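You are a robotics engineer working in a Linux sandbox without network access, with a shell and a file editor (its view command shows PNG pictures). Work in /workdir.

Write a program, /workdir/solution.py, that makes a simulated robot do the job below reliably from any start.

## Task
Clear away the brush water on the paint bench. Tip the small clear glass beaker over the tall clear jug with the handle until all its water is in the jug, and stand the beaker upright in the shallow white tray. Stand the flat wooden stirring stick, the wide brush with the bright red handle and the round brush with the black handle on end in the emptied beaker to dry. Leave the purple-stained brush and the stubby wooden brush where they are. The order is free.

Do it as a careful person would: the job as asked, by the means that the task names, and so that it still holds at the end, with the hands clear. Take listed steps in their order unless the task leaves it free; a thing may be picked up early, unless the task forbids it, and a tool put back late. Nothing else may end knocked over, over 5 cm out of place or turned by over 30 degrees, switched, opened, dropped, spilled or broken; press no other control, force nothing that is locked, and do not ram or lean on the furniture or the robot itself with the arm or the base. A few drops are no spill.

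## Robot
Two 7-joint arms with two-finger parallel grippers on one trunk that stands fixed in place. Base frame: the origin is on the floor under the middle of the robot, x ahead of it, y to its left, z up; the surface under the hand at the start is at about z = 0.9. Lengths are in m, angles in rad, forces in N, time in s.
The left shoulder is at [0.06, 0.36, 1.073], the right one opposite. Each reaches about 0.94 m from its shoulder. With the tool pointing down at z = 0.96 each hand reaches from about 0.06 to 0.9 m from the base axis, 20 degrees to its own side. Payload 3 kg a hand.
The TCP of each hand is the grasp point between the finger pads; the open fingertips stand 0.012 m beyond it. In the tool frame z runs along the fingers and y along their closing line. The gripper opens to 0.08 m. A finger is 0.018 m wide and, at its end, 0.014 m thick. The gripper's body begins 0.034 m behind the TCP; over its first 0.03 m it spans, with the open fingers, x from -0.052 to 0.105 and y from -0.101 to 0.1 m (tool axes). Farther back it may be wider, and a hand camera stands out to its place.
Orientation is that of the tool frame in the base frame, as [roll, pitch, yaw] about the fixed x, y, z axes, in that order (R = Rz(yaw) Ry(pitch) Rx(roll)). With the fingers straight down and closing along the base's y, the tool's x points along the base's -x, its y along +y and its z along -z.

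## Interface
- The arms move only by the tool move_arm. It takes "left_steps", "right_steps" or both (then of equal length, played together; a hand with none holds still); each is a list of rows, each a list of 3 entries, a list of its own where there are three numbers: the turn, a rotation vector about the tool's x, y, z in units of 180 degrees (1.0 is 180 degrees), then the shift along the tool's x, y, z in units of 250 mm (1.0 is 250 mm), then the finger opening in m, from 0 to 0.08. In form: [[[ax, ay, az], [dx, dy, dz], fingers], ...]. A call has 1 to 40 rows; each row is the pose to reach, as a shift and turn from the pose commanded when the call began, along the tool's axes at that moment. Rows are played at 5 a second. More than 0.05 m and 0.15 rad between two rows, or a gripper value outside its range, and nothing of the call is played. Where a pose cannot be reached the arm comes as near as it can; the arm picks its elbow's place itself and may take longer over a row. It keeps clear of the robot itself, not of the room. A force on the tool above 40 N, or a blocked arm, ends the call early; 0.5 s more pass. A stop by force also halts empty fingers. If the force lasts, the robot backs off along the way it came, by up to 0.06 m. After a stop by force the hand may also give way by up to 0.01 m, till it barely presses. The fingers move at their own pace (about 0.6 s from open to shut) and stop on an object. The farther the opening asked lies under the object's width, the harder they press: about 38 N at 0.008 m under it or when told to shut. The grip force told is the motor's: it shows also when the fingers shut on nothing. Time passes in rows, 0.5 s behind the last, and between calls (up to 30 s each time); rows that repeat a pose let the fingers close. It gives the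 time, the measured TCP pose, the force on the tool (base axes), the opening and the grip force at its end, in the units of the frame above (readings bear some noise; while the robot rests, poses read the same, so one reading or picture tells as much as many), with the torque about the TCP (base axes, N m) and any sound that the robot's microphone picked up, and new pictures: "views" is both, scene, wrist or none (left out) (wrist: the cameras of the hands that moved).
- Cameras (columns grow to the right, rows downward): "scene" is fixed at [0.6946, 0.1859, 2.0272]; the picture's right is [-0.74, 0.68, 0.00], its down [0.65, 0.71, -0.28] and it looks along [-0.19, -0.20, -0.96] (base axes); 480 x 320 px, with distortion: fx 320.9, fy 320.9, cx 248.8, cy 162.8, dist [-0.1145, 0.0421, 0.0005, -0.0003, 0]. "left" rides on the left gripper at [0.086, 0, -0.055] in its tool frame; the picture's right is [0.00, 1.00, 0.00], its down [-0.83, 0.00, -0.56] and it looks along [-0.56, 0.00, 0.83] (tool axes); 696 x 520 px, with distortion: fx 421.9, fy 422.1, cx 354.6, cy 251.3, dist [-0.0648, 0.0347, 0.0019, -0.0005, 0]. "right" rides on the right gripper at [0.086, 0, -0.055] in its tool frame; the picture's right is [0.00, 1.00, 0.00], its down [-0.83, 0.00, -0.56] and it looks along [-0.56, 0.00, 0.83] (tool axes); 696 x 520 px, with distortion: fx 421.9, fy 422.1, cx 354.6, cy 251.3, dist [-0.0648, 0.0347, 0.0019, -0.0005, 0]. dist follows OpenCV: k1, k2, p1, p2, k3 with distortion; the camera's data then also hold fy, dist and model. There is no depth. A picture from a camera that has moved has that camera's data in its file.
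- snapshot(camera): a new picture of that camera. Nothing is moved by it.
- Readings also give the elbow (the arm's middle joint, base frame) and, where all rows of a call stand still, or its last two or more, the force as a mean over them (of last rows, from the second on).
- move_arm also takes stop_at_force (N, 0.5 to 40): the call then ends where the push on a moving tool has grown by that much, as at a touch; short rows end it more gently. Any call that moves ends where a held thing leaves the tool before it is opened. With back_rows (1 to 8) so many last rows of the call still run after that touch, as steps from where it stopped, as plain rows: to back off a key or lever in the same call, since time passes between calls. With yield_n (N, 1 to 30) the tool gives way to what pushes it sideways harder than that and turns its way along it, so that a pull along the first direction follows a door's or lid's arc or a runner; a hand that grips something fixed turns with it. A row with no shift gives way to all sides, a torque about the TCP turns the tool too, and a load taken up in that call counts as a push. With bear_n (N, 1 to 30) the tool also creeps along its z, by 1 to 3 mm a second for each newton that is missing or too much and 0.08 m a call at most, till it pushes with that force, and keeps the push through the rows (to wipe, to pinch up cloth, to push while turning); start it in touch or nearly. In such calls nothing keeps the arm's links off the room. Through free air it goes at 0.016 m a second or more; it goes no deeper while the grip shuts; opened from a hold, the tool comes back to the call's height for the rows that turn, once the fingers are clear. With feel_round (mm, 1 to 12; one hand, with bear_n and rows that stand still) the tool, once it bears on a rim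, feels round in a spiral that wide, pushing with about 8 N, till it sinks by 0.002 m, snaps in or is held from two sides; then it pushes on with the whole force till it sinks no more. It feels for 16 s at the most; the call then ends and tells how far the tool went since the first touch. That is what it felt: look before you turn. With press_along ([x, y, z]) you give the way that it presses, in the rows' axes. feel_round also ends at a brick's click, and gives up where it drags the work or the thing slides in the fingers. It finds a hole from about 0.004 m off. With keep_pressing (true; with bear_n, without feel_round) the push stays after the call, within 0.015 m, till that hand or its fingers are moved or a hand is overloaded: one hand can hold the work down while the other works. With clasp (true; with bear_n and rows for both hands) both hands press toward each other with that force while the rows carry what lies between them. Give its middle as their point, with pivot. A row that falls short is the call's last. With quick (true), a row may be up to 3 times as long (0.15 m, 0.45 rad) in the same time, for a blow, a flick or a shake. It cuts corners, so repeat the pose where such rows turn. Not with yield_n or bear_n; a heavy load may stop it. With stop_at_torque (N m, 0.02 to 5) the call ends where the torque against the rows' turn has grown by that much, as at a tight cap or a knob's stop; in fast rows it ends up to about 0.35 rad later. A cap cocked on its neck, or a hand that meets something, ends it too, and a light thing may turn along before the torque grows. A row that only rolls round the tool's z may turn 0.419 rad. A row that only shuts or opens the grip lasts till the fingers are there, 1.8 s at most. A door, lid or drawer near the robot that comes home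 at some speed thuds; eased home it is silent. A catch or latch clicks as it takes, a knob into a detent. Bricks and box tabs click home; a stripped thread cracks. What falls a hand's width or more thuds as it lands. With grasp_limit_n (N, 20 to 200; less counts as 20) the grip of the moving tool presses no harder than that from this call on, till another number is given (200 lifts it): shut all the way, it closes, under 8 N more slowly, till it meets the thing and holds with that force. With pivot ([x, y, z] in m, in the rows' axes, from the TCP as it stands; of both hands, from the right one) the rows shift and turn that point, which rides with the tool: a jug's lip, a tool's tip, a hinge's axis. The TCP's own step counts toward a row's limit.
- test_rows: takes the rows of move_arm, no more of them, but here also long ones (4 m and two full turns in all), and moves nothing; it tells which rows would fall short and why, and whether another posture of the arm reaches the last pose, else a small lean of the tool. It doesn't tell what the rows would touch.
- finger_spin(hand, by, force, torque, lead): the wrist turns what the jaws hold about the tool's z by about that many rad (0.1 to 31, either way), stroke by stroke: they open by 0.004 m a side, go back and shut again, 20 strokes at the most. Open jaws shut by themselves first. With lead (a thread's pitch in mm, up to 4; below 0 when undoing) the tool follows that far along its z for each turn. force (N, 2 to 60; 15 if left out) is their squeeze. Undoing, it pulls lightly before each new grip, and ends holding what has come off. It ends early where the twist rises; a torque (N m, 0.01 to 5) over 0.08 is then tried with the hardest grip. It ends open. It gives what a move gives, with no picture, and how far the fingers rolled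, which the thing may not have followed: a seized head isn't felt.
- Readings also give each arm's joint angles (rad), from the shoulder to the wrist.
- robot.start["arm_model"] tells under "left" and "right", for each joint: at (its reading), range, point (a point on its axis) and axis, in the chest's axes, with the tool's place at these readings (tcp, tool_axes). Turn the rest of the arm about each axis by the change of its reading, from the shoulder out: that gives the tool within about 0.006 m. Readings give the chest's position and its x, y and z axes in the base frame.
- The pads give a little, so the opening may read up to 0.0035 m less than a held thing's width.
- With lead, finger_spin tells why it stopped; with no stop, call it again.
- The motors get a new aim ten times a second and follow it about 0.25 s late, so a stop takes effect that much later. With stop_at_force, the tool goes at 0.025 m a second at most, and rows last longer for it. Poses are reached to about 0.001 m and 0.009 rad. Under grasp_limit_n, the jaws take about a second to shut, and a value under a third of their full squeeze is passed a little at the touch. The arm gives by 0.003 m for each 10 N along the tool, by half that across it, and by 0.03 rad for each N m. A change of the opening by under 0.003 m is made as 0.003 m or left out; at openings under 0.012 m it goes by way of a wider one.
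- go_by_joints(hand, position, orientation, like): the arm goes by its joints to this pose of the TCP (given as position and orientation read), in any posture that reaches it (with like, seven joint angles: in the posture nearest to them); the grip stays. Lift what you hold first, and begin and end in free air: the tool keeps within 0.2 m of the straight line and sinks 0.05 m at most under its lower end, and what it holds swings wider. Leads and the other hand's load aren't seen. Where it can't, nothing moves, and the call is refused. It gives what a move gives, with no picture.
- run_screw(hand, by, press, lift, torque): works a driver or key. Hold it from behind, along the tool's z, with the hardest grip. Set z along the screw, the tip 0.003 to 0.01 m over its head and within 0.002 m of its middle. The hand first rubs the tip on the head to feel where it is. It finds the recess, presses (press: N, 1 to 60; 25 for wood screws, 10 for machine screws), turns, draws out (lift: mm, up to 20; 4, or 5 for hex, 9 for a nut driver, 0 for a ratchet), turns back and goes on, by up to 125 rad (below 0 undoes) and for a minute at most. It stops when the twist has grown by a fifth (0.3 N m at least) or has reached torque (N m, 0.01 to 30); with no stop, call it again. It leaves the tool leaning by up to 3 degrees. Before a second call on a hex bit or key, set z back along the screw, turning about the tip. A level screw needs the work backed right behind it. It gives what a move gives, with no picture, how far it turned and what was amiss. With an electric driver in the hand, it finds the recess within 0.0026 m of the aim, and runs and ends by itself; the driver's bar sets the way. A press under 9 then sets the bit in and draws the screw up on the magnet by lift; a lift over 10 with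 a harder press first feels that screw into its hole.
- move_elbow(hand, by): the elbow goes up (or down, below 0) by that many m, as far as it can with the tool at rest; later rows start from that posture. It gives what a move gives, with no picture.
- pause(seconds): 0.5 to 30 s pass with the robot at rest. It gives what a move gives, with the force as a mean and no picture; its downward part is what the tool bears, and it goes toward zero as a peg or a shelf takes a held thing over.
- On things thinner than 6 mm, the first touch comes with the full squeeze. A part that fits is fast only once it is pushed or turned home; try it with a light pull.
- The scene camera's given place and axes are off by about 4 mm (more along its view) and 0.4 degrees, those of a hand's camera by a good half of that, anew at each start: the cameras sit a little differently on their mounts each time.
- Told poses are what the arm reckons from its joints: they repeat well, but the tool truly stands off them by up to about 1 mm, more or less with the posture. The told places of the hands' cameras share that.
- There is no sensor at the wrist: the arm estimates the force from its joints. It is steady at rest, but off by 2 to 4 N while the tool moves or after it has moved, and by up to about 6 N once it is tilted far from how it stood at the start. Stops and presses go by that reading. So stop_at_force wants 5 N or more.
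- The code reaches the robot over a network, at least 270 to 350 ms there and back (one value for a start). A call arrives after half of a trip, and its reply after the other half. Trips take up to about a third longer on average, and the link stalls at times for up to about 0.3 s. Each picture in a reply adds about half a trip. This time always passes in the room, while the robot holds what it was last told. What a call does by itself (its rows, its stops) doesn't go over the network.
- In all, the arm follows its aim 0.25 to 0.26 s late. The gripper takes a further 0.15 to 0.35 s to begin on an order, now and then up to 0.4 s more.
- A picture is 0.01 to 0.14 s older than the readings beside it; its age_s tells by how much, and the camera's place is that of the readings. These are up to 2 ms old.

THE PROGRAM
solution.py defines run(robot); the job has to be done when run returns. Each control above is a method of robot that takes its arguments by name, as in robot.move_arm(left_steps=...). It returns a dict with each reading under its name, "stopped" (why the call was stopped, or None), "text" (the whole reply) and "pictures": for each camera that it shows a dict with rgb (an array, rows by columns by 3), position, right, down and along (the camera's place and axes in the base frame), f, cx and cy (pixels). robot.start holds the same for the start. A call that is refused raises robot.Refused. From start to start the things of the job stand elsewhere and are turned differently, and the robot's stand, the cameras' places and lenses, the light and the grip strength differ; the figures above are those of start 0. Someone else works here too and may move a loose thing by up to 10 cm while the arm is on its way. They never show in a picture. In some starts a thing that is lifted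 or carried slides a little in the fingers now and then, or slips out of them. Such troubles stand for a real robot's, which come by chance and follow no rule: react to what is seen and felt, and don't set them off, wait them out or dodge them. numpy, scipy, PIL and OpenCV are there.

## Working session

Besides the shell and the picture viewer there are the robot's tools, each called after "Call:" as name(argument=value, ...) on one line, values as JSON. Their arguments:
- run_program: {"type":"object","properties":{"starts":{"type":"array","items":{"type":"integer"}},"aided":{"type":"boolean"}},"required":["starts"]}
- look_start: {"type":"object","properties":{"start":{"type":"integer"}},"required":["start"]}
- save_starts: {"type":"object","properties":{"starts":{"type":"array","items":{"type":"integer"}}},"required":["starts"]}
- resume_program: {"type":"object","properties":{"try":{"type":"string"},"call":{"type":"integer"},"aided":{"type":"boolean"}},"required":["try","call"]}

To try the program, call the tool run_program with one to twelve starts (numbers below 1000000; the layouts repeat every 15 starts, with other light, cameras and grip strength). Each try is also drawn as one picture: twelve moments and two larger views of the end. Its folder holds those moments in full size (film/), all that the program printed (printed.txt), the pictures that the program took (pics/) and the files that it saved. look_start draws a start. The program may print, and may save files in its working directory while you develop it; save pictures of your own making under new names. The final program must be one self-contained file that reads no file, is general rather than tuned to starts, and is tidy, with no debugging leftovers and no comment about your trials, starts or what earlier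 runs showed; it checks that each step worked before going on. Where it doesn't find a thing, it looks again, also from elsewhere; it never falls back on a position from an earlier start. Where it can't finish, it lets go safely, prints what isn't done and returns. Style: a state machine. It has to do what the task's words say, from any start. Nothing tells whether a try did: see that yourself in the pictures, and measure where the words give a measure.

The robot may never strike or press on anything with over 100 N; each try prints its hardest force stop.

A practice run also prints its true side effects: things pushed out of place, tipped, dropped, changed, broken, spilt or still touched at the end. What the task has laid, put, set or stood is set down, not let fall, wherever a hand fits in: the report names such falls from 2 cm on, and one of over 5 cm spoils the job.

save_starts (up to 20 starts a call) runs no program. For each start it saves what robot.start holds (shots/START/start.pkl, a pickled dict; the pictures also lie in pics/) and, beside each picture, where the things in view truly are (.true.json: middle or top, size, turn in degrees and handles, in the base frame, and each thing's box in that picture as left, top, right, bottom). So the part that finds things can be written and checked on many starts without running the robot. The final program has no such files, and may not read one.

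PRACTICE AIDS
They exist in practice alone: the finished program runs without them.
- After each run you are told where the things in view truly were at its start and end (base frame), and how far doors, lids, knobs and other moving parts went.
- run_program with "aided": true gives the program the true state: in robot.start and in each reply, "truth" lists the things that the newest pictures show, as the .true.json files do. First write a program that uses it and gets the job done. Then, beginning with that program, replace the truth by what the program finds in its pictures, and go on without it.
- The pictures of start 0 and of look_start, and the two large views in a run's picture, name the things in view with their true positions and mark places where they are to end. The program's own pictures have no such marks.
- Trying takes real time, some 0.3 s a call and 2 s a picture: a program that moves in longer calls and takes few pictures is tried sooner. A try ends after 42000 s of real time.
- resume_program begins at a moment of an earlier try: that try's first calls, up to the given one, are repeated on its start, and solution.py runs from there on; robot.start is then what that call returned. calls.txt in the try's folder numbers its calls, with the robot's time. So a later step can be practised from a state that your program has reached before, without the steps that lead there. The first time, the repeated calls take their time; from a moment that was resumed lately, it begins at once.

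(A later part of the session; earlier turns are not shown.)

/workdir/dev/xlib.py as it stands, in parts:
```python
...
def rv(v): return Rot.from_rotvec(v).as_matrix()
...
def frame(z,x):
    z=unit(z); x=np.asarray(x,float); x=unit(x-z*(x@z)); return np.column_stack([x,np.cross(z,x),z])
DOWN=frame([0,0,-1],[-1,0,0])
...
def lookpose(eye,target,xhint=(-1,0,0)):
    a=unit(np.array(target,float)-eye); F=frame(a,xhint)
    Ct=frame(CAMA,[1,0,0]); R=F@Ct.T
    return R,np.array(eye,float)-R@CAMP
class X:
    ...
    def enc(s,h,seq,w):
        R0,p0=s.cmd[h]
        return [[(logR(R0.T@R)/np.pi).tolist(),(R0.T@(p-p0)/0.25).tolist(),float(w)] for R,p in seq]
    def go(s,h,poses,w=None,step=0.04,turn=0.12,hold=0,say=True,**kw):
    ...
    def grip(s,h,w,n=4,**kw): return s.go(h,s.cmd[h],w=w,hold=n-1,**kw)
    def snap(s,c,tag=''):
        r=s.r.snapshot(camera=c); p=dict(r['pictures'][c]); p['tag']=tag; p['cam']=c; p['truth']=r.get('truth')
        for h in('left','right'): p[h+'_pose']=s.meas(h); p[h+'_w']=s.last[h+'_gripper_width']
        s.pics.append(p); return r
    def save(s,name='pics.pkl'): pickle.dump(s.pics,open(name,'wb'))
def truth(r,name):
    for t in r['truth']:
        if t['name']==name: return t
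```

View /workdir/work/a.png

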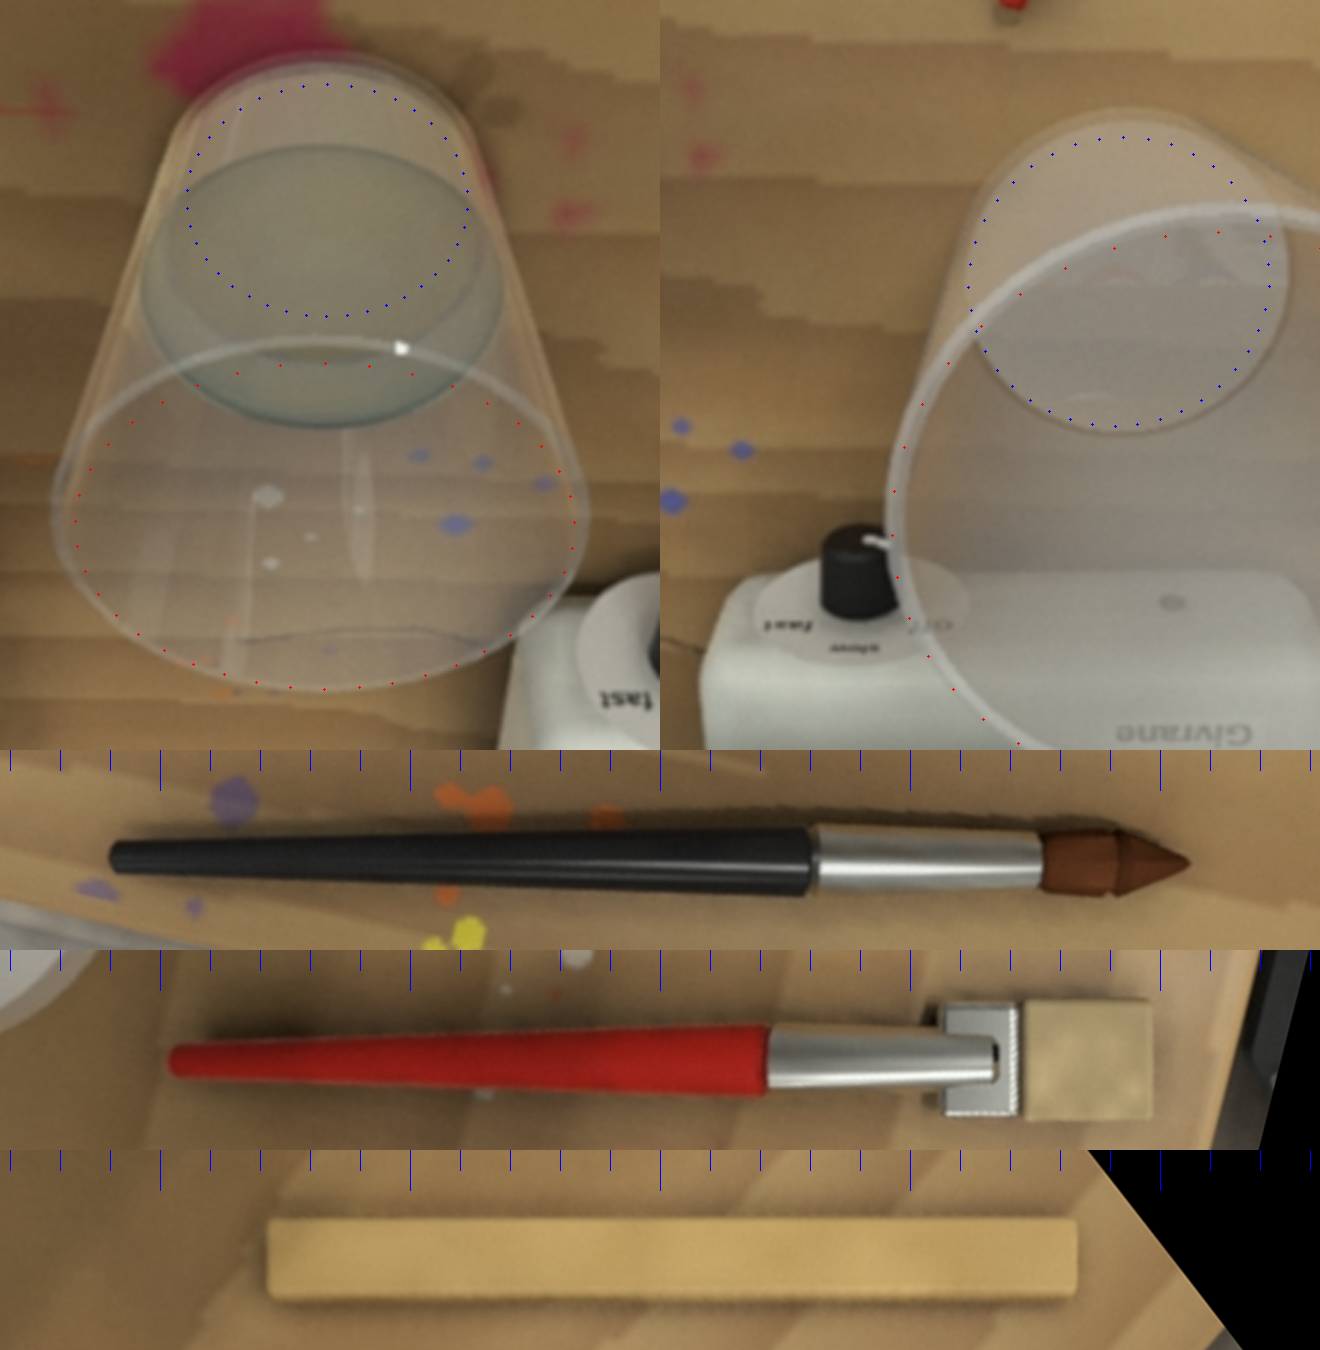

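```bash
cd /workdir/dev && cat > e2.py <<'EOF'
Z=np.array([0,0,1.]); TAP=np.radians(4.5)
def hd(a): return np.array([np.cos(a),np.sin(a),0])
def pinch(alpha,side,cam,depth=0.009):
    # beaker frame: origin at base centre, x = direction in which the tool points, wall at side*y
    n=np.array([0,side,0.]); t=np.array([1.,0,0]); d=-np.cos(TAP)*Z-np.sin(TAP)*n
    z=d*np.cos(alpha)+t*np.sin(alpha); x=cam*(-t*np.cos(alpha)+d*np.sin(alpha))
    p=n*0.0385+Z*0.09+d*depth+t*0.004
    return frame(z,x),p
def mul(A,B): return A[0]@B[0],A[0]@B[1]+A[1]
def run(robot):
    x=X(robot)
    b=np.array(truth(robot.start,'glue size beaker')['centre'])*[1,1,0]+Z*0.9
    J=truth(robot.start,'water jug'); j=np.array(J['centre'])-0.022*hd(np.radians(J['yaw'])); j[2]=1.04
    tr=np.array(truth(robot.start,'white paint tray')['top'])
    G=pinch(np.radians(35),-1,1)
    B=(np.eye(3),b); T=mul(B,G)
    x.go('left',lookpose(np.array([0.55,0.12,1.2]),(b+j)/2,(0,0,1)))
    x.go('right',(T[0],T[1]+Z*0.08),w=0.035); x.snap('right','pre')
    x.go('right',T,step=0.015); x.snap('right','at')
    x.grip('right',0.0,grasp_limit_n=30); r=x.snap('right','shut'); print(truth(r,'glue size beaker'))
    x.go('right',(T[0],T[1]+Z*0.03),step=0.01); r=x.snap('right','lift'); print(truth(r,'glue size beaker')); x.snap('left')
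    print(robot.pause(seconds=1)['right_contact_force'])
    x.go('right',(T[0],T[1]+Z*0.17),step=0.02)
    az=np.radians(-60); u=hd(az); Rz=rv(Z*az); ax=np.cross(Z,u)
    def at(th):
        R=rv(ax*th)@Rz; lipb=np.array([0.041,0,0.09]); off=0.015
        drop=min(0.09*np.cos(th+TAP),(0.056-off)/np.tan(th+TAP)) if th+TAP<np.pi/2 else 0
        lip=j-u*off+Z*(drop+0.018)
        return mul((R,lip-R@lipb),G)
    print(robot.test_rows(right_steps=x.enc('right',[at(np.radians(a)) for a in range(0,121,10)],0))['text'])
    x.go('right',at(0),step=0.02,turn=0.08); x.snap('left')
    x.go('right',[at(np.radians(a)) for a in range(0,46,5)]); x.snap('left'); x.snap('right')
    x.go('right',[at(np.radians(a)) for a in range(47,76,2)],views='wrist'); x.snap('left'); x.snap('right')
    x.go('right',[at(np.radians(a)) for a in range(77,116,2)],hold=10); x.snap('left'); r=x.snap('right'); print(r['truth'])
    x.go('right',[at(np.radians(a)) for a in range(110,-1,-5)]); x.snap('right')
    x.go('left',lookpose(np.array([0.45,0.5,1.2]),tr,(0,0,1)))
    az=np.radians(50); P=mul((rv(Z*az),tr+Z*0.002),G)
    x.go('right',(P[0],P[1]+Z*0.17)); x.go('right',(P[0],P[1]+Z*0.02),step=0.03); r=x.snap('right'); print(truth(r,'glue size beaker'))
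    x.go('right',(P[0],P[1]-Z*0.01),step=0.003,stop_at_force=5);r=x.snap('right'); print(truth(r,'glue size beaker')); x.snap('left')
    x.grip('right',0.035); x.go('right',(P[0],P[1]+Z*0.1),step=0.02); x.snap('left')
    x.save()
EOF
cat xlib.py e2.py > ../solution.py
```

```text
(no output)
```

Call:
run_program(starts=[0], aided=true)

```text
start 0: the program ran to its end; ended at 68 s after 36 calls; force stops 0; side effects: none; picture: runs/003_start0/film.png
truly, at the start (base frame, m): glue size beaker middle [0.705, -0.27, 0.945], turned 8.0 degrees; water jug middle [0.742, -0.091, 0.97], turned 90.0 degrees; white paint tray top [0.57, 0.251, 0.903], turned -177.0 degrees; stirring stick middle [0.563, -0.005, 0.902], turned 139.0 degrees; size beaker top [0.705, -0.27, 0.904], turned 8.0 degrees; wide wash brush middle [0.58, -0.118, 0.907], turned 166.0 degrees; big round brush middle [0.508, -0.331, 0.907], turned 77.0 degrees; paint tray middle [0.57, 0.251, 0.912], turned -177.0 degrees
truly, at the end (base frame, m): glue size beaker middle [0.576, 0.255, 0.949], turned 50.0 degrees; water jug middle [0.742, -0.091, 0.97], turned 90.0 degrees; white paint tray top [0.57, 0.251, 0.903], turned -177.0 degrees; stirring stick middle [0.563, -0.005, 0.902], turned 139.0 degrees; size beaker top [0.576, 0.255, 0.908], turned 50.0 degrees; wide wash brush middle [0.58, -0.118, 0.907], turned 166.0 degrees; big round brush middle [0.508, -0.331, 0.907], turned 77.0 degrees; paint tray middle [0.57, 0.251, 0.912], turned -177.0 degrees; red wax tin middle [0.72, 0.27, 0.918], turned -180.0 degrees; blue wax tin middle [0.72, 0.185, 0.918], turned -180.0 degrees; small canvas middle [0.58, 0.51, 0.909], turned -90.0 degrees; yellow wax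 tin middle [0.72, 0.1, 0.918], turned -180.0 degrees; wax warmer switch middle [0.815, 0.18, 0.936], turned to -7.0 degrees (shut -7.0, open 7.0); wax warmer dial middle [0.81, 0.095, 0.937], turned to 0.0 degrees (shut 0.0, open 120.0); paint cup middle [0.72, 0.555, 0.93], turned -180.0 degrees; paint cup middle [0.72, 0.65, 0.93], turned -180.0 degrees
truly, parts that move: wax warmer dial turns from 0 (shut) to 120 (open) degrees: 0 at the start, 0 to 0 on the way, 0 at the end; wax warmer switch turns from -7 (shut) to 7 (open) degrees: -7 at the start, -7 to -7 on the way, -7 at the end; stirrer speed dial turns from 0 (shut) to 120 (open) degrees: 0 at the start, 0 to 0 on the way, 0 at the end; tube wringer sled slides from 0 (shut) to 75 (open) mm: 0 at the start, 0 to 0 on the way, 0 at the end; tube wringer roller turns from 0 (shut) to 200 (open) degrees: 0 at the start, 0 to 0 on the way, 0 at the end
', 'axis': [0.0, -1.0, 0.0], 'pivot': [0.816, 0.18, 0.936], 'now': -7.0, 'shut_open': [-7.0, 7.0]}, {'name': 'red wax tin', 'centre': [0.72, 0.27, 0.918], 'size': [0.064, 0.062, 0.036], 'yaw': -180.0, 'tilt': 0, 'foot_top_z': [0.9, 0.936]}, {'name': 'nearly spent green tube', 'centre': [0.612, -0.4, 0.908], 'size': [0.034, 0.116, 0.016], 'yaw': -90.0, 'tilt': 0, 'foot_top_z': [0.9, 0.916]}]
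right t 48.8 p [ 0.6835 -0.0873  1.1395] err [ 0.2 -0.4  0.7] [ 0.005  0.002 -0.   ] w 0.0044 gf 37.3 F [-2.3, -0.9, -0.7] q [0.463, 0.353, 0.129, 1.497, -0.679, 1.323, 1.838] stop None
left t 52.4 p [0.4649 0.4684 1.104 ] err [-0.1 -0.5  0.1] [-0.001 -0.002  0.005] w 0.08 gf 0.0 F [1.8, 2.0, 2.2] q [-0.14, -0.236, -0.586, 2.489, 1.138, 1.534, 0.845] stop None
right t 56.6 p [0.6019 0.23   1.1558] err [ 0.4  0.2 -0.2] [ 0.    -0.    -0.003] w 0.0044 gf 38.3 F [-0.5, 1.2, -2.3] q [0.307, 0.578, 0.672, 1.389, -0.374, 0.682, 0.159] stop None
right t 58.6 p [0.6016 0.2293 1.0057] err [ 0.1 -0.5 -0.3] [ 0.002 -0.002 -0.004] w 0.0044 gf 37.7 F [-0.6, 2.2, -1.7] q [0.365, 0.702, 0.541, 1.557, -0.475, 0.382, 0.236] stop None
{'name': 'glue size beaker', 'centre': [0.576, 0.254, 0.969], 'size': [0.08, 0.078, 0.09], 'yaw': 50.0, 'tilt': 1, 'foot_top_z': [0.924, 1.015]}
right t 61.9 p [0.602  0.2297 0.9854] err [ 0.5 -0.1  9.4] [ 0.001  0.003 -0.004] w 0.0044 gf 38.1 F [-0.9, 1.7, -0.2] q [0.38, 0.73, 0.518, 1.559, -0.485, 0.351, 0.244] stop stopped in row 9 (right hand): the force on the tool changed by as much as was asked; the commanded pose now lies on the row's line, as far along as the tool got
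  TEXT time: 61.9
left_position: [0.4647, 0.4686, 1.1039]
left_orientation: [-3.136, -1.349, -1.122]
left_contact_force: [1.5, 3.6, 2.3]
left_torque: [0.11, 0.19, -0.35]
left_gripper_width: 0.08
left_finger_force: 0.1
left_joint angles: [-0.14, -0.236, -0.586, 2.489, 1.138, 1.534, 0.845]
left_elbow: [0.0469, 0.4041, 1.3961]
right_position: [0.602, 0.2297, 0.9854]
right_orientation: [3.042, 0.607, -2.33]

{'name': 'glue size beaker', 'centre': [0.576, 0.255, 0.949], 'size': [0.08, 0.078, 0.09], 'yaw': 50.0, 'tilt': 0, 'foot_top_z': [0.904, 0.995]}
right t 65.1 p [0.602  0.2298 0.9854] err [0.  0.1 0. ] [0. 0. 0.] w 0.0354 gf 0.0 F [-1.2, 1.8, -0.3] q [0.38, 0.73, 0.518, 1.559, -0.485, 0.351, 0.244] stop None
right t 67.2 p [0.6011 0.2298 1.0858] err [-0.4  0.  -0.2] [-0.005 -0.003  0.002] w 0.0354 gf 0.0 F [0.5, 2.5, -2.2] q [0.333, 0.613, 0.606, 1.497, -0.398, 0.532, 0.175] stop None
```

```bash
cd /workdir/runs/003_start0; cut -c1-260 printed.txt | head -22; cd /workdir/dev; cat > sheet.py <<'EOF'
import sys,pickle,cv2,numpy as np
def sheet(ims,cols,w,name='a.png'):
    h=int(w*520/696); ims=[cv2.resize(i,(w,h),interpolation=cv2.INTER_AREA) for i in ims]
    while len(ims)%cols: ims.append(np.zeros_like(ims[0]))
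    cv2.imwrite('/workdir/work/'+name,np.vstack([np.hstack(ims[i:i+cols]) for i in range(0,len(ims),cols)]))
if __name__=='__main__':
    import glob,os
    d=glob.glob('/workdir/runs/'+sys.argv[1]+'*')[0]; cols=int(sys.argv[2]); w=int(sys.argv[3])
    fs=sorted(glob.glob(d+'/pics/*.png'))
    if len(sys.argv)>4:
        sel=eval('list(range(%d))'%len(fs)+sys.argv[4]) if sys.argv[4][0]=='[' and ':' in sys.argv[4] else eval(sys.argv[4])
        fs=[fs[i] for i in sel]
    ims=[]
    for f in fs:
        i=cv2.resize(cv2.imread(f),(696,520)); cv2.putText(i,os.path.basename(f)[:-4],(5,30),0,1,(0,255,255),2); ims.append(i)
    sheet(ims,cols,w)
EOF
python3 sheet.py 003 4 400 '[3:]'
```

```text
left t 4.9 p [0.578  0.0698 1.1161] err [ 0.2 -0.3  0.7] [ 0.    -0.001 -0.001] w 0.08 gf 0.0 F [0.0, -0.8, 2.6] q [0.374, -0.058, -0.037, 2.402, 2.251, 1.026, 0.588] stop None
right t 8.1 p [ 0.7089 -0.3081  1.0611] err [-0.1 -0.3  0.1] [-0.001  0.003  0.002] w 0.0354 gf 0.1 F [-0.8, 0.9, -1.0] q [0.056, 0.12, 0.028, 2.187, 0.059, 0.222, 0.052] stop None
right t 10.7 p [ 0.7088 -0.3083  0.9812] err [-0.2 -0.5  0.2] [-0.001  0.002 -0.   ] w 0.0354 gf 0.0 F [-0.7, -0.4, -0.1] q [0.044, 0.265, 0.045, 2.229, 0.08, 0.035, 0.03] stop None
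right t 13.9 p [ 0.7087 -0.3078  0.9814] err [-0.3 -0.   0.4] [-0.     0.003  0.   ] w 0.0046 gf 37.9 F [-1.4, -0.9, 0.0] q [0.04, 0.264, 0.049, 2.229, 0.082, 0.037, 0.028] stop None
{'name': 'glue size beaker', 'centre': [0.711, -0.272, 0.945], 'size': [0.08, 0.078, 0.09], 'yaw': 0.0, 'tilt': 0, 'foot_top_z': [0.9, 0.99]}
right t 16.2 p [ 0.7091 -0.308   1.0112] err [ 0.1 -0.2  0.2] [-0.004  0.003  0.   ] w 0.0046 gf 38.1 F [-0.8, -0.7, -3.5] q [0.056, 0.206, 0.03, 2.218, 0.066, 0.105, 0.045] stop None
{'name': 'glue size beaker', 'centre': [0.711, -0.272, 0.975], 'size': [0.08, 0.078, 0.09], 'yaw': 0.0, 'tilt': 0, 'foot_top_z': [0.929, 1.02]}
[-0.9, -0.6, -3.2]
right t 21.4 p [ 0.7089 -0.3084  1.1506] err [-0.1 -0.6 -0.4] [-0.003  0.002 -0.002] w 0.0046 gf 38.1 F [-2.6, -1.7, -3.8] q [0.058, 0.009, 0.021, 2.08, 0.037, 0.44, 0.077] stop None
every row is in reach
right t 25.6 p [ 0.6835 -0.0869  1.1388] err [ 0.2 -0.   0. ] [0.    0.001 0.006] w 0.0044 gf 37.8 F [-0.3, -1.2, -3.4] q [0.435, 0.353, 0.164, 1.501, -0.695, 1.325, 1.841] stop None
right t 29.0 p [ 0.6856 -0.0904  1.1132] err [0.1 0.4 0.4] [-0.002 -0.005 -0.   ] w 0.0044 gf 38.1 F [-0.1, 0.8, -2.8] q [0.14, 0.386, 0.272, 1.468, 0.079, 1.257, 1.466] stop None
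right t 34.0 p [ 0.6923 -0.1029  1.0994] err [-0.3  0.2  0.4] [0.002 0.003 0.001] w 0.0044 gf 38.3 F [0.5, 3.7, -2.6] q [-0.063, 0.52, 0.356, 1.381, 0.522, 1.421, 1.257] stop None
right t 42.2 p [ 0.7051 -0.1253  1.0956] err [-0.4  0.1  0.3] [ 0.004 -0.001  0.004] w 0.0044 gf 38.2 F [1.0, 6.0, -4.4] q [-0.271, 0.812, 0.492, 1.23, 0.946, 1.716, 1.183] stop None
[{'name': 'glue size beaker', 'centre': [0.72, -0.078, 1.109], 'size': [0.08, 0.078, 0.09], 'yaw': 120.0, 'tilt': 115, 'foot_top_z': [1.053, 1.164]}, {'name': 'water jug', 'centre': [0.742, -0.091, 0.97], 'size': [0.145, 0.101, 0.14], 'yaw': 90.0, 'tilt': 0, '
right t 48.8 p [ 0.6835 -0.0873  1.1395] err [ 0.2 -0.4  0.7] [ 0.005  0.002 -0.   ] w 0.0044 gf 37.3 F [-2.3, -0.9, -0.7] q [0.463, 0.353, 0.129, 1.497, -0.679, 1.323, 1.838] stop None
left t 52.4 p [0.4649 0.4684 1.104 ] err [-0.1 -0.5  0.1] [-0.001 -0.002  0.005] w 0.08 gf 0.0 F [1.8, 2.0, 2.2] q [-0.14, -0.236, -0.586, 2.489, 1.138, 1.534, 0.845] stop None
right t 56.6 p [0.6019 0.23   1.1558] err [ 0.4  0.2 -0.2] [ 0.    -0.    -0.003] w 0.0044 gf 38.3 F [-0.5, 1.2, -2.3] q [0.307, 0.578, 0.672, 1.389, -0.374, 0.682, 0.159] stop None
right t 58.6 p [0.6016 0.2293 1.0057] err [ 0.1 -0.5 -0.3] [ 0.002 -0.002 -0.004] w 0.0044 gf 37.7 F [-0.6, 2.2, -1.7] q [0.365, 0.702, 0.541, 1.557, -0.475, 0.382, 0.236] stop None
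{'name': 'glue size beaker', 'centre': [0.576, 0.254, 0.969], 'size': [0.08, 0.078, 0.09], 'yaw': 50.0, 'tilt': 1, 'foot_top_z': [0.924, 1.015]}
right t 61.9 p [0.602  0.2297 0.9854] err [ 0.5 -0.1  9.4] [ 0.001  0.003 -0.004] w 0.0044 gf 38.1 F [-0.9, 1.7, -0.2] q [0.38, 0.73, 0.518, 1.559, -0.485, 0.351, 0.244] stop stopped in row 9 (right hand): the force on the tool changed by as much as was asked;
  TEXT time: 61.9
```

View /workdir/work/a.png

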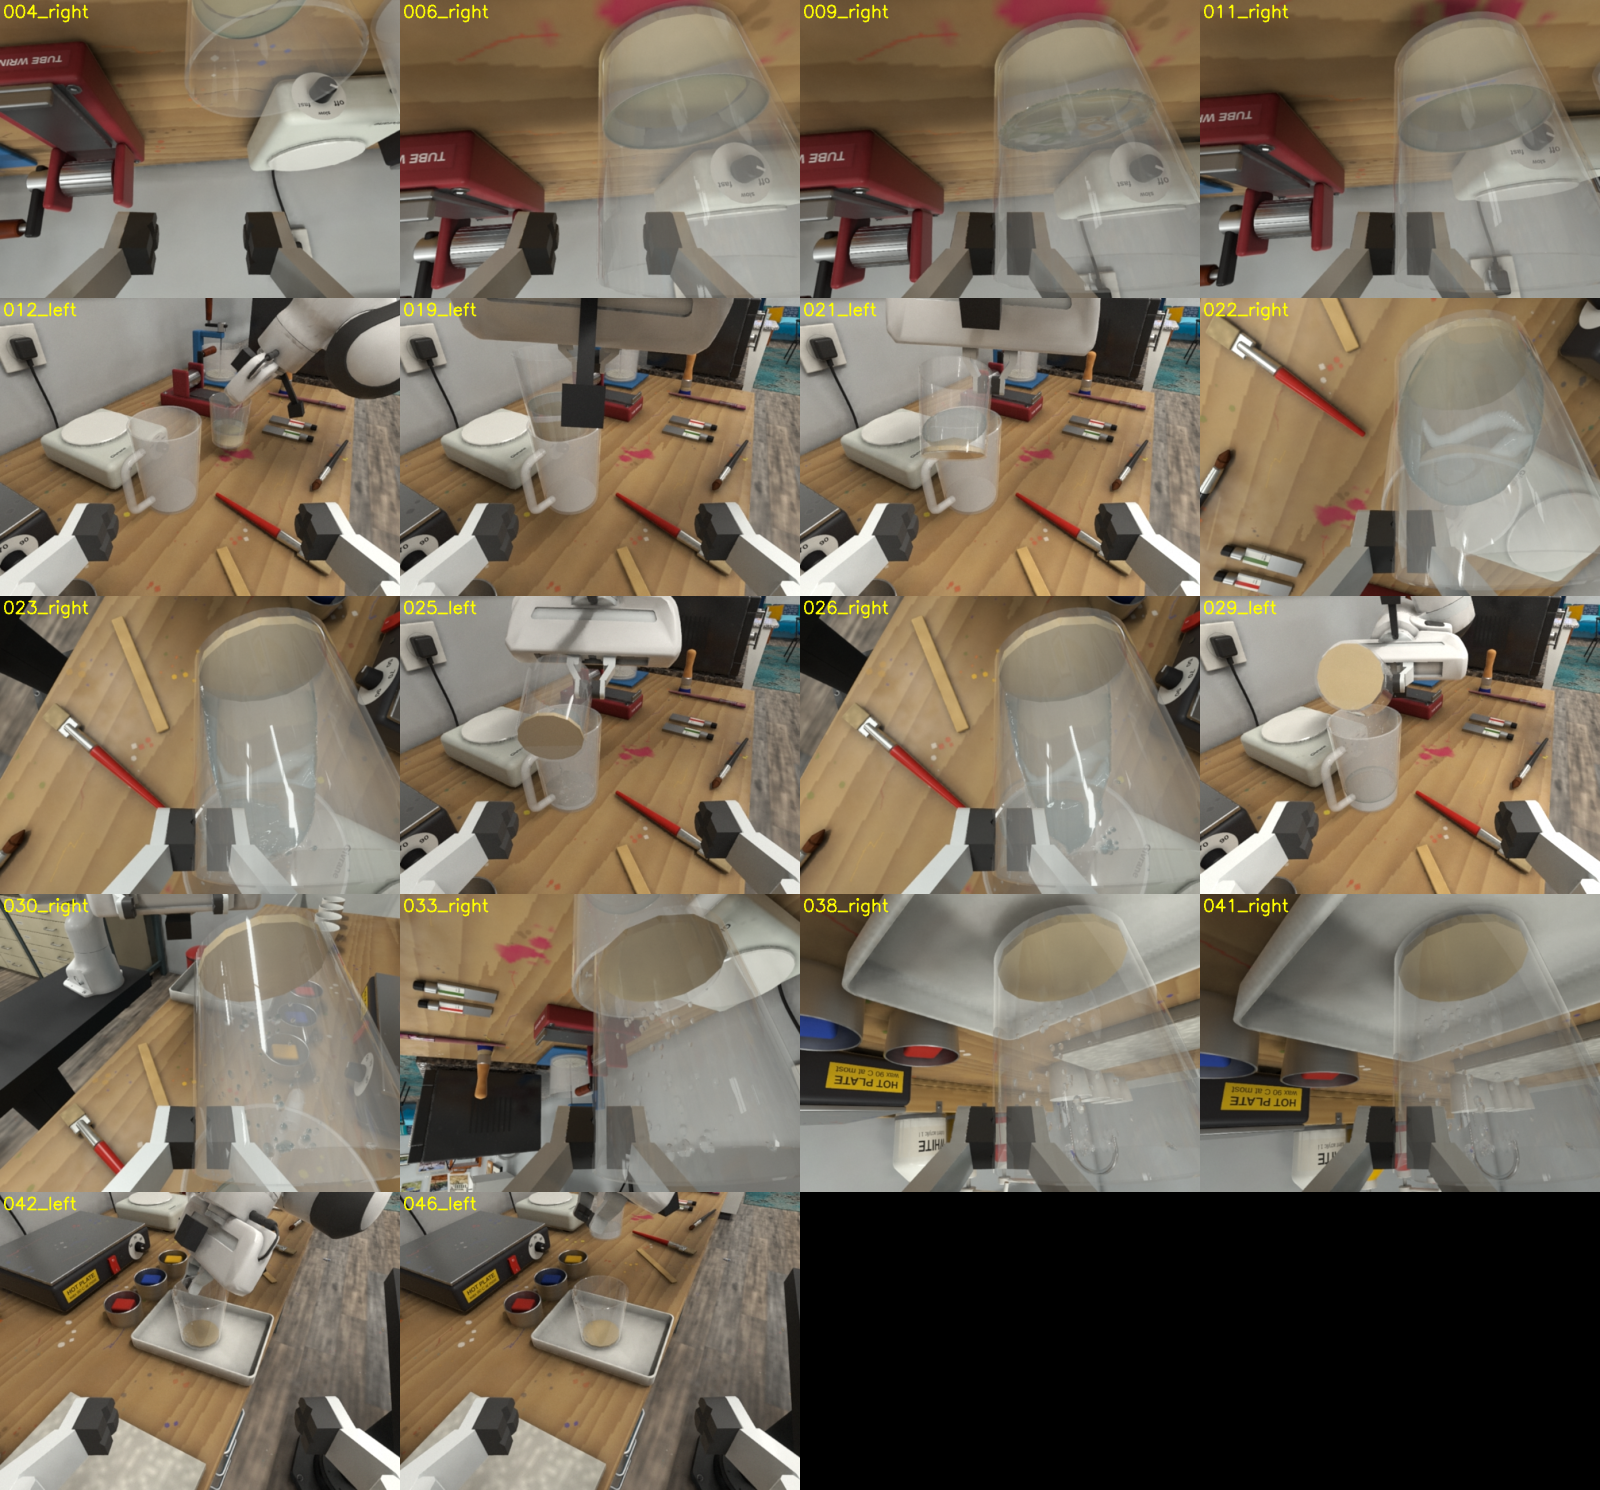

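```bash
cd /workdir/dev && cat > kin.py <<'EOF'
import numpy as np
from scipy.spatial.transform import Rotation as Rot
class Kin:
    def __init__(s,model,chest):
        s.at=np.array(model['at']); s.lo,s.hi=np.array(model['range']).T
        s.pt=np.array(model['point'])+chest; ax=np.array(model['axis']); s.ax=ax/np.linalg.norm(ax,axis=1)[:,None]
        s.tcp=np.array(model['tcp'])+chest; s.R=Rot.from_matrix(np.array(model['tool_axes']).T).as_matrix()
        s.K=np.array([np.cross(np.eye(3),a) for a in s.ax]); s.K2=s.K@s.K
    def fk(s,q):
        n=len(q); R=np.tile(np.eye(3),(n,1,1)); t=np.zeros((n,3)); P=[];A=[]
        for i in range(7):
            d=(q[:,i]-s.at[i])[:,None,None]; p=R@s.pt[i]+t; P.append(p); A.append(R@s.ax[i])
            R=R@(np.eye(3)+np.sin(d)*s.K[i]+(1-np.cos(d))*s.K2[i]); t=p-R@s.pt[i]
        return R@s.R,R@s.tcp+t,np.stack(P,1),np.stack(A,1)
    def step(s,q,Rg,pg,iters=3,pull=0.0,rest=None):
        for _ in range(iters):
            R,p,P,A=s.fk(q)
            e=np.concatenate([pg-p,0.3*Rot.from_matrix(Rg@R.transpose(0,2,1)).as_rotvec()],1)
            J=np.concatenate([np.cross(A,p[:,None]-P),0.3*A],2).transpose(0,2,1)
            Jp=J.transpose(0,2,1)@np.linalg.inv(J@J.transpose(0,2,1)+1e-4*np.eye(6))
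            b=pull*(rest-q) if rest is not None else 0*q
            dq=(Jp@(e-(J@b[...,None])[...,0])[...,None])[...,0]+b
            q=np.clip(q+np.clip(dq,-.3,.3),s.lo,s.hi)
        return q
EOF
cat > t1.py <<'EOF'
from kin import *; import pickle,re,json
st=pickle.load(open('../shots/0/start.pkl','rb'))
for h in ('left','right'):
    k=Kin(st['arm_model'][h],np.array(st['chest position']))
    for l in open('../runs/003_start0/printed.txt'):
        if l.startswith(h+' t'):
            p=np.array(re.search(r'p \[(.*?)\]',l).group(1).split(),float); q=np.array(json.loads(re.search(r'q (\[.*?\])',l).group(1)))
            R,pp,P,A=k.fk(q[None]); print(h,np.round((pp[0]-p)*1000,1),end='; ')
    print(); print(np.round(k.fk(np.zeros((1,7)))[0][0],2),k.fk(np.zeros((1,7)))[1])
EOF
python3 t1.py
```

```text
left [0.3 0.3 0. ]; left [-0.2  0.4  0.4]; 
[[ 1.  0. -0.]
 [-0.  1.  0.]
 [ 0. -0.  1.]] [[-0.02806955  0.35990801  1.98011309]]
right [-0.3  0.1  0.2]; right [-0.1 -0.4 -0.2]; right [-0.2 -1.  -0.1]; right [-0.1 -0.6  0.3]; right [-0.1 -0.1  0.3]; right [-0.5  0.2  0.2]; right [ 0.  -0.2 -0.4]; right [ 0.3 -1.  -0. ]; right [ 0.5 -1.1 -0.6]; right [-0.3  0.7  0.2]; right [ 0.3 -0.4 -0.5]; right [-0.  -0.1 -0.3]; right [ 0.1 -0.4 -0.6]; right [ 0.1 -0.5 -0.6]; right [ 0.4 -0.4  0.5]; 
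[[ 1.  0.  0.]
 [-0.  1. -0.]
 [-0.  0.  1.]] [[-0.02794671 -0.36011791  1.97992496]]
```

```bash
cd /workdir/dev && cat > e3.py <<'EOF'
Z=np.array([0,0,1.])
def hd(a): return np.array([np.cos(a),np.sin(a),0])
def mul(A,B): return A[0]@B[0],A[0]@B[1]+A[1]
def rodgrasp(s,beta,cam,zc):
    # rod frame: origin tip, x along the rod, z up when it lies
    z=np.array([-np.sin(beta),0,-np.cos(beta)]); R=frame(z,[cam,0,0])
    low=0.012*np.cos(beta)+0.009*np.sin(beta)
    return R,np.array([s,0,low+0.0012-zc])+np.array([np.sin(beta),0,0])*0.004
def rodpose(tip,az,pitch): return rv(Z*az)@rv(np.array([0,-pitch,0])),np.array(tip,float)
def show(r):
    for t in r['truth']:
        if t['name'] in('glue size beaker','stirring stick','wide wash brush','big round brush'): print('   ',t['name'],t['centre'],t['yaw'],t['tilt'],t['foot_top_z'])
def run(robot):
    x=X(robot); print(list(robot.start.keys()))
    C=np.array([0.576,0.255,0.91])
    OBS={'left':lookpose(C+[-0.08,0.27,0.27],C+Z*0.1,(0,0,1)),'right':lookpose(C+[-0.05,-0.33,0.25],C+Z*0.1,(0,0,-1))}
    x.go('right',[(DOWN,np.array([0.55,0.0,1.25])),(DOWN,np.array([0.5,-0.4,1.25]))],w=0.08)
    x.go('left',[(DOWN,np.array([0.5,0.4,1.25]))])
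    for h,o,c,yaw,L,zc,s,beta,cam,az,lean,side in [('left','right',(0.563,-0.005),-41,0.16,0.0025,0.143,0,1,0,26,0),('left','right',(0.58,-0.118),166,0.194,0.007,0.142,25,-1,50,22,1),('right','left',(0.508,-0.331),77,0.213,0.007,0.165,25,-1,110,22,1)]:
        yaw=np.radians(yaw); tip=np.array([*c,0.9+zc])-hd(yaw)*L/2; G=rodgrasp(s,np.radians(beta),cam,zc)
        T=mul(rodpose(tip,yaw,0),G)
        x.go(o,(DOWN,np.array([0.45,0.5 if o=='left' else -0.45,1.25])),w=0.08)
        x.go(h,(T[0],np.array([T[1][0],T[1][1],1.15])),w=0.036)
        x.go(h,(T[0],T[1]-T[0][:,2]*0.06)); x.snap(h)
        x.go(h,T,step=0.01); x.grip(h,0); r=x.snap(h); show(r)
        x.go(h,(T[0],T[1]+Z*0.05),step=0.02); r=x.snap(h); show(r)
        x.go(h,(T[0],T[1]+Z*0.2))
        az=np.radians(az); lean=np.radians(lean)
        tp=C-hd(az)*0.018+hd(az+np.pi/2)*0.012*side
        P=mul(rodpose(tp,az,np.pi/2-lean),G); a=hd(az)*np.sin(lean)+Z*np.cos(lean)
        ys=np.linspace(yaw,az,8); ps=np.linspace(0,np.pi/2-lean,8); p0=x.cmd[h][1]; p1=P[1]+a*0.11+Z*0.01
        x.go(h,[((rodpose(tp,y,pp)[0]@G[0]),p0+(p1-p0)*k/7+Z*0.05*np.sin(k/7*np.pi)) for k,(y,pp) in enumerate(zip(ys,ps))])
        x.go(o,OBS[o]); r=x.snap(o); show(r); print('want',tp+a*(0.11+L/2)+Z*0.01)
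        x.go(h,(P[0],P[1]+a*0.02),step=0.015); r=x.snap(o); show(r)
        x.go(h,(P[0],P[1]-a*0.01),step=0.002,stop_at_force=5); r=x.snap(o); show(r)
        x.grip(h,0.03); r=x.snap(o); show(r)
        R,p=x.cmd[h]; x.go(h,[(R,p-R[:,2]*0.05),(R,p-R[:,2]*0.05+Z*0.08)],step=0.02); r=x.snap(o); show(r); x.snap(h)
        x.go(h,(DOWN,np.array([0.5,0.2 if h=='left' else 0,1.3])))
    x.save()
EOF
cat xlib.py e3.py > ../solution.py
```

```text
(no output)
```

Call:
resume_program(try="003_start0", call=35, aided=true)

```text
start 0: the program ran to its end; ended at 207 s after 71 calls; force stops 1, the hardest at 53 N; side effects: none; picture: runs/004_start0/film.png
truly, at the start (base frame, m): glue size beaker middle [0.705, -0.27, 0.945], turned 8.0 degrees; water jug middle [0.742, -0.091, 0.97], turned 90.0 degrees; white paint tray top [0.57, 0.251, 0.903], turned -177.0 degrees; stirring stick middle [0.563, -0.005, 0.902], turned 139.0 degrees; size beaker top [0.705, -0.27, 0.904], turned 8.0 degrees; wide wash brush middle [0.58, -0.118, 0.907], turned 166.0 degrees; big round brush middle [0.508, -0.331, 0.907], turned 77.0 degrees; paint tray middle [0.57, 0.251, 0.912], turned -177.0 degrees
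truly, at the end (base frame, m): glue size beaker middle [0.576, 0.255, 0.949], turned 50.0 degrees; water jug middle [0.742, -0.091, 0.97], turned 90.0 degrees; white paint tray top [0.57, 0.251, 0.903], turned -177.0 degrees; stirring stick middle [0.563, -0.005, 0.902], turned 139.0 degrees; size beaker top [0.576, 0.255, 0.908], turned 50.0 degrees; wide wash brush middle [0.58, -0.118, 0.907], turned 166.0 degrees; big round brush middle [0.562, 0.284, 1.002], turned 113.0 degrees; small canvas middle [0.58, 0.51, 0.909], turned -90.0 degrees; paint tray middle [0.57, 0.251, 0.912], turned -177.0 degrees; red wax tin middle [0.72, 0.27, 0.918], turned -180.0 degrees; blue wax tin middle [0.72, 0.185, 0.918], turned -180.0 degrees; wax warmer switch middle [0.815, 0.18, 0.936], turned to -7.0 degrees (shut -7.0, open 7.0)
truly, parts that move: wax warmer dial turns from 0 (shut) to 120 (open) degrees: 0 at the start, 0 to 0 on the way, 0 at the end; wax warmer switch turns from -7 (shut) to 7 (open) degrees: -7 at the start, -7 to -7 on the way, -7 at the end; stirrer speed dial turns from 0 (shut) to 120 (open) degrees: 0 at the start, 0 to 0 on the way, 0 at the end; tube wringer sled slides from 0 (shut) to 75 (open) mm: 0 at the start, 0 to 0 on the way, 0 at the end; tube wringer roller turns from 0 (shut) to 200 (open) degrees: 0 at the start, 0 to 0 on the way, 0 at the end
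.7 p [0.5497 0.292  1.0864] err [-0.1  0.  -0. ] [-0.003 -0.001 -0.001] w 0.0136 gf 29.0 F [0.3, 3.6, -1.1] q [0.775, 0.735, 0.054, 1.11, 0.733, 1.049, -1.407] stop None
    glue size beaker [0.576, 0.255, 0.949] 50.0 0 [0.904, 0.994]
    stirring stick [0.563, -0.005, 0.902] 139.0 0 [0.9, 0.905]
    wide wash brush [0.58, -0.118, 0.907] 166.0 0 [0.9, 0.915]
    big round brush [0.554, 0.282, 1.03] 111.0 68 [0.93, 1.13]
right t 196.1 p [0.5532 0.2829 1.0642] err [-0.4  1.5  5.6] [-0.005 -0.    -0.   ] w 0.0136 gf 29.3 F [1.3, 2.7, -0.5] q [0.759, 0.726, 0.065, 1.173, 0.745, 1.014, -1.454] stop stopped in row 15 (right hand): the force on the tool changed by as much as was asked; the commanded pose now lies on the row's line, as far along as the tool got
  TEXT time: 196.1
left_position: [0.5133, 0.4667, 1.0958]
left_orientation: [-0.036, -1.517, 1.893]
left_contact_force: [1.7, 2.8, 2.7]
left_torque: [0.0, 0.34, -0.19]
left_gripper_width: 0.08
left_finger_force: 0.1
left_joint angles: [-1.424, 0.178, 0.738, 2.26, 1.229, 1.799, 0.742]
left_elbow: [0.1321, 0.4671, 1.3729]
right_position: [0.5532, 0.2829, 1.0642]
right_orientation: [3.14, 0.746, -1.223]
ri
    glue size beaker [0.576, 0.255, 0.949] 50.0 0 [0.904, 0.994]
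    stirring stick [0.563, -0.005, 0.902] 139.0 0 [0.9, 0.905]
    wide wash brush [0.58, -0.118, 0.907] 166.0 0 [0.9, 0.915]
    big round brush [0.557, 0.273, 1.008] 111.0 68 [0.908, 1.108]
right t 198.7 p [0.5531 0.283  1.0643] err [-0.1  0.1  0.1] [ 0.001 -0.     0.   ] w 0.0296 gf 0.1 F [1.1, 2.7, -1.0] q [0.759, 0.726, 0.065, 1.173, 0.747, 1.014, -1.454] stop None
    glue size beaker [0.576, 0.255, 0.949] 50.0 0 [0.904, 0.994]
    stirring stick [0.563, -0.005, 0.902] 139.0 0 [0.9, 0.905]
    wide wash brush [0.58, -0.118, 0.907] 166.0 0 [0.9, 0.915]
    big round brush [0.562, 0.284, 1.002] 113.0 59 [0.908, 1.096]
right t 201.9 p [0.5645 0.2511 1.1805] err [-0.3  0.1 -0.4] [ 0.    -0.001 -0.001] w 0.0296 gf 0.0 F [1.1, 3.4, -1.3] q [0.703, 0.646, 0.065, 1.03, 0.686, 1.22, -1.333] stop None
    glue size beaker [0.576, 0.255, 0.949] 50.0 0 [0.904, 0.994]
    stirring stick [0.563, -0.005, 0.902] 139.0 0 [0.9, 0.905]
    wide wash brush [0.58, -0.118, 0.907] 166.0 0 [0.9, 0.915]
    big round brush [0.562, 0.284, 1.002] 113.0 59 [0.908, 1.096]
right t 207.3 p [ 5.0060e-01 -1.2000e-03  1.2991e+00] err [ 0.6 -1.2 -0.9] [ 0.006 -0.003  0.   ] w 0.0296 gf 0.1 F [-0.7, 2.6, -1.0] q [0.864, 0.077, -0.194, 1.386, 0.017, 1.674, 0.672] stop None
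```

```bash
cd /workdir/runs/004_start0; grep -E "^(left|right) t|want|^\[" printed.txt | cut -c1-330 | sed 's/the commanded pose.*//' | head -34; cd ../../dev; python3 sheet.py 004 5 320 '[-24:]'
```

```text
['stopped', 'text', 'time', 'left_position', 'left_orientation', 'left_contact_force', 'left_torque', 'left_gripper_width', 'left_finger_force', 'left_joint angles', 'left_elbow', 'right_position', 'right_orientation', 'right_contact_force', 'right_torque', 'right_gripper_width', 'right_finger_force', 'right_joint angles', 'righ
right t 72.8 p [ 0.501  -0.3995  1.2484] err [ 1.   0.5 -1.6] [0.001 0.    0.004] w 0.08 gf 0.0 F [-1.3, 1.0, -0.2] q [-0.175, -0.36, 0.07, 1.995, 0.024, 1.506, -0.115] stop None
left t 77.7 p [0.4996 0.3995 1.25  ] err [-0.4 -0.5  0. ] [ 0.001 -0.002 -0.002] w 0.08 gf 0.2 F [0.3, 1.4, -1.2] q [0.14, -0.37, -0.185, 1.993, -0.066, 1.511, -0.031] stop None
right t 79.1 p [ 0.4506 -0.4495  1.2486] err [ 0.6  0.5 -1.4] [ 0.002 -0.002  0.004] w 0.08 gf 0.1 F [-1.3, 2.8, -0.5] q [-0.209, -0.487, -0.012, 2.103, -0.003, 1.524, -0.223] stop None
left t 85.9 p [0.5965 0.009  1.1622] err [-14.   55.3  12.2] [ 0.004 -0.001 -0.303] w 0.036 gf 0.1 F [0.4, 1.3, -0.3] q [-1.726, -1.396, 1.058, 1.391, 1.47, 2.101, 2.072] stop None
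left t 87.0 p [0.5967 0.0083 1.158 ] err [-13.8  54.6 184.8] [ 0.001 -0.001 -0.305] w 0.036 gf 0.0 F [-0.1, 1.8, -1.1] q [-1.78, -1.497, 0.953, 1.401, 1.6, 2.19, 2.066] stop None
left t 88.9 p [0.595  0.0051 1.147 ] err [-15.5  51.4 233.8] [ 0.001 -0.001 -0.305] w 0.036 gf 0.0 F [0.3, 2.3, 0.8] q [-1.789, -1.552, 0.922, 1.426, 1.656, 2.215, 2.068] stop None
left t 91.0 p [0.5951 0.0052 1.1471] err [0.1 0.1 0.1] [0. 0. 0.] w 0.0 gf 28.5 F [0.7, 2.5, 0.9] q [-1.789, -1.552, 0.922, 1.426, 1.656, 2.215, 2.068] stop None
left t 92.8 p [0.5952 0.0048 1.1445] err [-15.3  51.1 181.3] [-0.     0.    -0.296] w 0.0 gf 29.2 F [0.2, 2.7, -0.2] q [-1.737, -1.485, 1.007, 1.431, 1.557, 2.14, 2.075] stop None
left t 94.4 p [0.5951 0.0047 1.1445] err [-15.4  51.   31.3] [ 0.001 -0.001 -0.296] w 0.0 gf 28.9 F [0.2, 3.0, -0.3] q [-1.737, -1.485, 1.007, 1.431, 1.557, 2.14, 2.073] stop None
left t 95.5 p [0.5951 0.0047 1.1444] err [ -64.2 -250.3   -7.7] [ 0.563  1.016 -0.901] w 0.0 gf 29.3 F [0.1, 3.1, -0.2] q [-1.737, -1.485, 1.007, 1.431, 1.557, 2.14, 2.073] stop None
right t 98.7 p [ 0.5053 -0.1676  1.1944] err [ -36.  -193.5   36.3] [-0.155  0.185 -0.556] w 0.08 gf 0.0 F [-0.3, 2.3, -0.5] q [0.185, -0.389, 0.122, 2.231, 0.344, 1.08, -0.66] stop None
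want [0.64129052 0.255      1.09077087]
left t 100.7 p [0.5971 0.0335 1.1345] err [ -22.7 -221.5   73.3] [ 0.509  0.9   -0.807] w 0.0 gf 28.8 F [1.8, 0.0, -0.9] q [-1.618, -1.503, 1.054, 1.658, 1.525, 1.97, 2.072] stop None
left t 104.9 p [0.5978 0.0542 1.1246] err [ -2.4 -51.9  23. ] [ 0.128  0.214 -0.204] w 0.0 gf 29.3 F [1.2, 2.3, 0.9] q [-1.574, -1.576, 1.042, 1.803, 1.587, 1.908, 2.072] stop None
left t 107.7 p [0.5978 0.0542 1.1246] err [0. 0. 0.] [ 0.    -0.     0.002] w 0.03 gf 0.1 F [1.0, 2.2, 0.8] q [-1.574, -1.576, 1.042, 1.803, 1.587, 1.908, 2.072] stop None
left t 110.0 p [0.587  0.0588 1.1755] err [ -0.7   0.4 -77.9] [ 0.002 -0.001  0.002] w 0.03 gf 0.0 F [0.0, 0.8, -0.2] q [-1.632, -1.553, 0.932, 1.742, 1.576, 2.018, 2.073] stop None
left t 115.9 p [0.5011 0.2007 1.3004] err [1.1 0.7 0.4] [ 0.004  0.002 -0.009] w 0.03 gf 0.1 F [-1.0, 1.7, 0.3] q [-1.567, -1.11, 0.874, 1.649, 0.949, 2.14, -0.442] stop None
right t 119.1 p [ 0.4494 -0.4481  1.2499] err [-0.6  1.9 -0.1] [ 0.001 -0.002  0.004] w 0.08 gf 0.0 F [-0.8, 0.8, -0.6] q [-0.206, -0.49, -0.014, 2.105, -0.005, 1.527, -0.22] stop None
left t 123.8 p [ 0.5256 -0.0267  1.1893] err [-9.1 80.  39.3] [ 0.157 -0.018 -0.743] w 0.036 gf 0.0 F [0.7, 1.4, 0.8] q [-1.309, -1.468, 1.002, 1.874, 1.55, 1.789, 2.073] stop None
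left t 124.9 p [ 0.5257 -0.0266  1.1893] err [ 15.6  74.  219. ] [ 0.159 -0.019 -0.744] w 0.036 gf 0.1 F [0.7, 0.9, 0.6] q [-1.309, -1.468, 1.0, 1.874, 1.552, 1.789, 2.072] stop None
left t 126.5 p [ 0.5257 -0.0266  1.1893] err [ -9.   80.1 273.4] [ 0.159 -0.019 -0.744] w 0.036 gf 0.0 F [0.9, 0.7, 0.8] q [-1.309, -1.468, 1.0, 1.874, 1.552, 1.789, 2.072] stop None
left t 128.7 p [ 0.5257 -0.0266  1.1893] err [0. 0. 0.] [0. 0. 0.] w 0.0 gf 29.1 F [0.9, 0.8, 0.5] q [-1.309, -1.468, 1.0, 1.874, 1.552, 1.789, 2.072] stop None
left t 130.4 p [ 0.5257 -0.0266  1.1893] err [ -9.   80.1 223.4] [ 0.159 -0.019 -0.744] w 0.0 gf 29.6 F [0.9, 1.3, 0.9] q [-1.309, -1.468, 1.0, 1.874, 1.552, 1.789, 2.072] stop None
left t 132.0 p [ 0.5257 -0.0266  1.1893] err [-9.  80.1 73.4] [ 0.159 -0.019 -0.744] w 0.0 gf 29.1 F [1.0, 1.0, 0.6] q [-1.309, -1.468, 1.0, 1.874, 1.552, 1.789, 2.072] stop None
left t 133.1 p [ 0.5257 -0.0266  1.1893] err [ -85.3 -342.    30.8] [-1.177 -0.058  1.056] w 0.0 gf 29.3 F [0.9, 1.0, 0.5] q [-1.309, -1.468, 1.0, 1.874, 1.552, 1.789, 2.072] stop None
right t 138.0 p [ 0.5191 -0.0954  1.184 ] err [ -22.2 -121.3   25.9] [-0.063  0.134 -0.263] w 0.08 gf 0.0 F [-0.2, 3.1, -1.9] q [1.936, -0.974, -1.136, 2.135, -0.693, 1.124, -0.099] stop stopped in row 11 (left hand): the force on the tool passed its limit at 53 N (the readings are from after the stop) (hand on the other arm); t
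want [0.60508133 0.30832647 1.11192706]
left t 144.2 p [0.6091 0.2993 1.0603] err [19.7  9.7 -4.8] [-0.012 -0.013 -0.042] w 0.0 gf 0.1 F [1.3, 0.0, -1.7] q [-1.381, -1.443, 1.412, 2.304, 1.145, 0.88, 0.36] stop None
left t 149.6 p [0.5828 0.2808 1.0366] err [ 0.7 -0.2 -0.7] [-0.001 -0.003  0.002] w 0.0 gf 0.0 F [2.5, 0.6, -1.7] q [-1.281, -1.436, 1.452, 2.367, 1.07, 0.864, 0.489] stop None
left t 152.2 p [0.5821 0.281  1.0365] err [-0.   0.  -0.8] [-0.001 -0.003  0.002] w 0.03 gf 0.0 F [2.2, 0.7, -1.7] q [-1.279, -1.436, 1.452, 2.368, 1.07, 0.862, 0.487] stop None
left t 155.3 p [0.56   0.2546 1.1535] err [-0.2 -0.3 -0.3] [-0.002 -0.002  0.002] w 0.03 gf 0.1 F [1.0, 0.5, -2.7] q [-1.234, -1.414, 1.187, 2.274, 0.859, 1.077, 0.503] stop None
left t 159.3 p [0.4987 0.2004 1.2989] err [-1.3  0.4 -1.1] [-0.004 -0.004 -0.004] w 0.03 gf 0.1 F [0.8, 1.4, -2.2] q [-1.134, -0.689, 0.967, 1.724, 0.572, 1.81, -0.145] stop None
left t 162.5 p [0.45   0.4999 1.2483] err [ 0.  -0.1 -1.7] [ 0.002 -0.003  0.001] w 0.08 gf 0.0 F [0.8, 0.7, -0.9] q [-1.232, -0.604, 0.637, 2.058, 0.346, 1.583, -0.679] stop None
```

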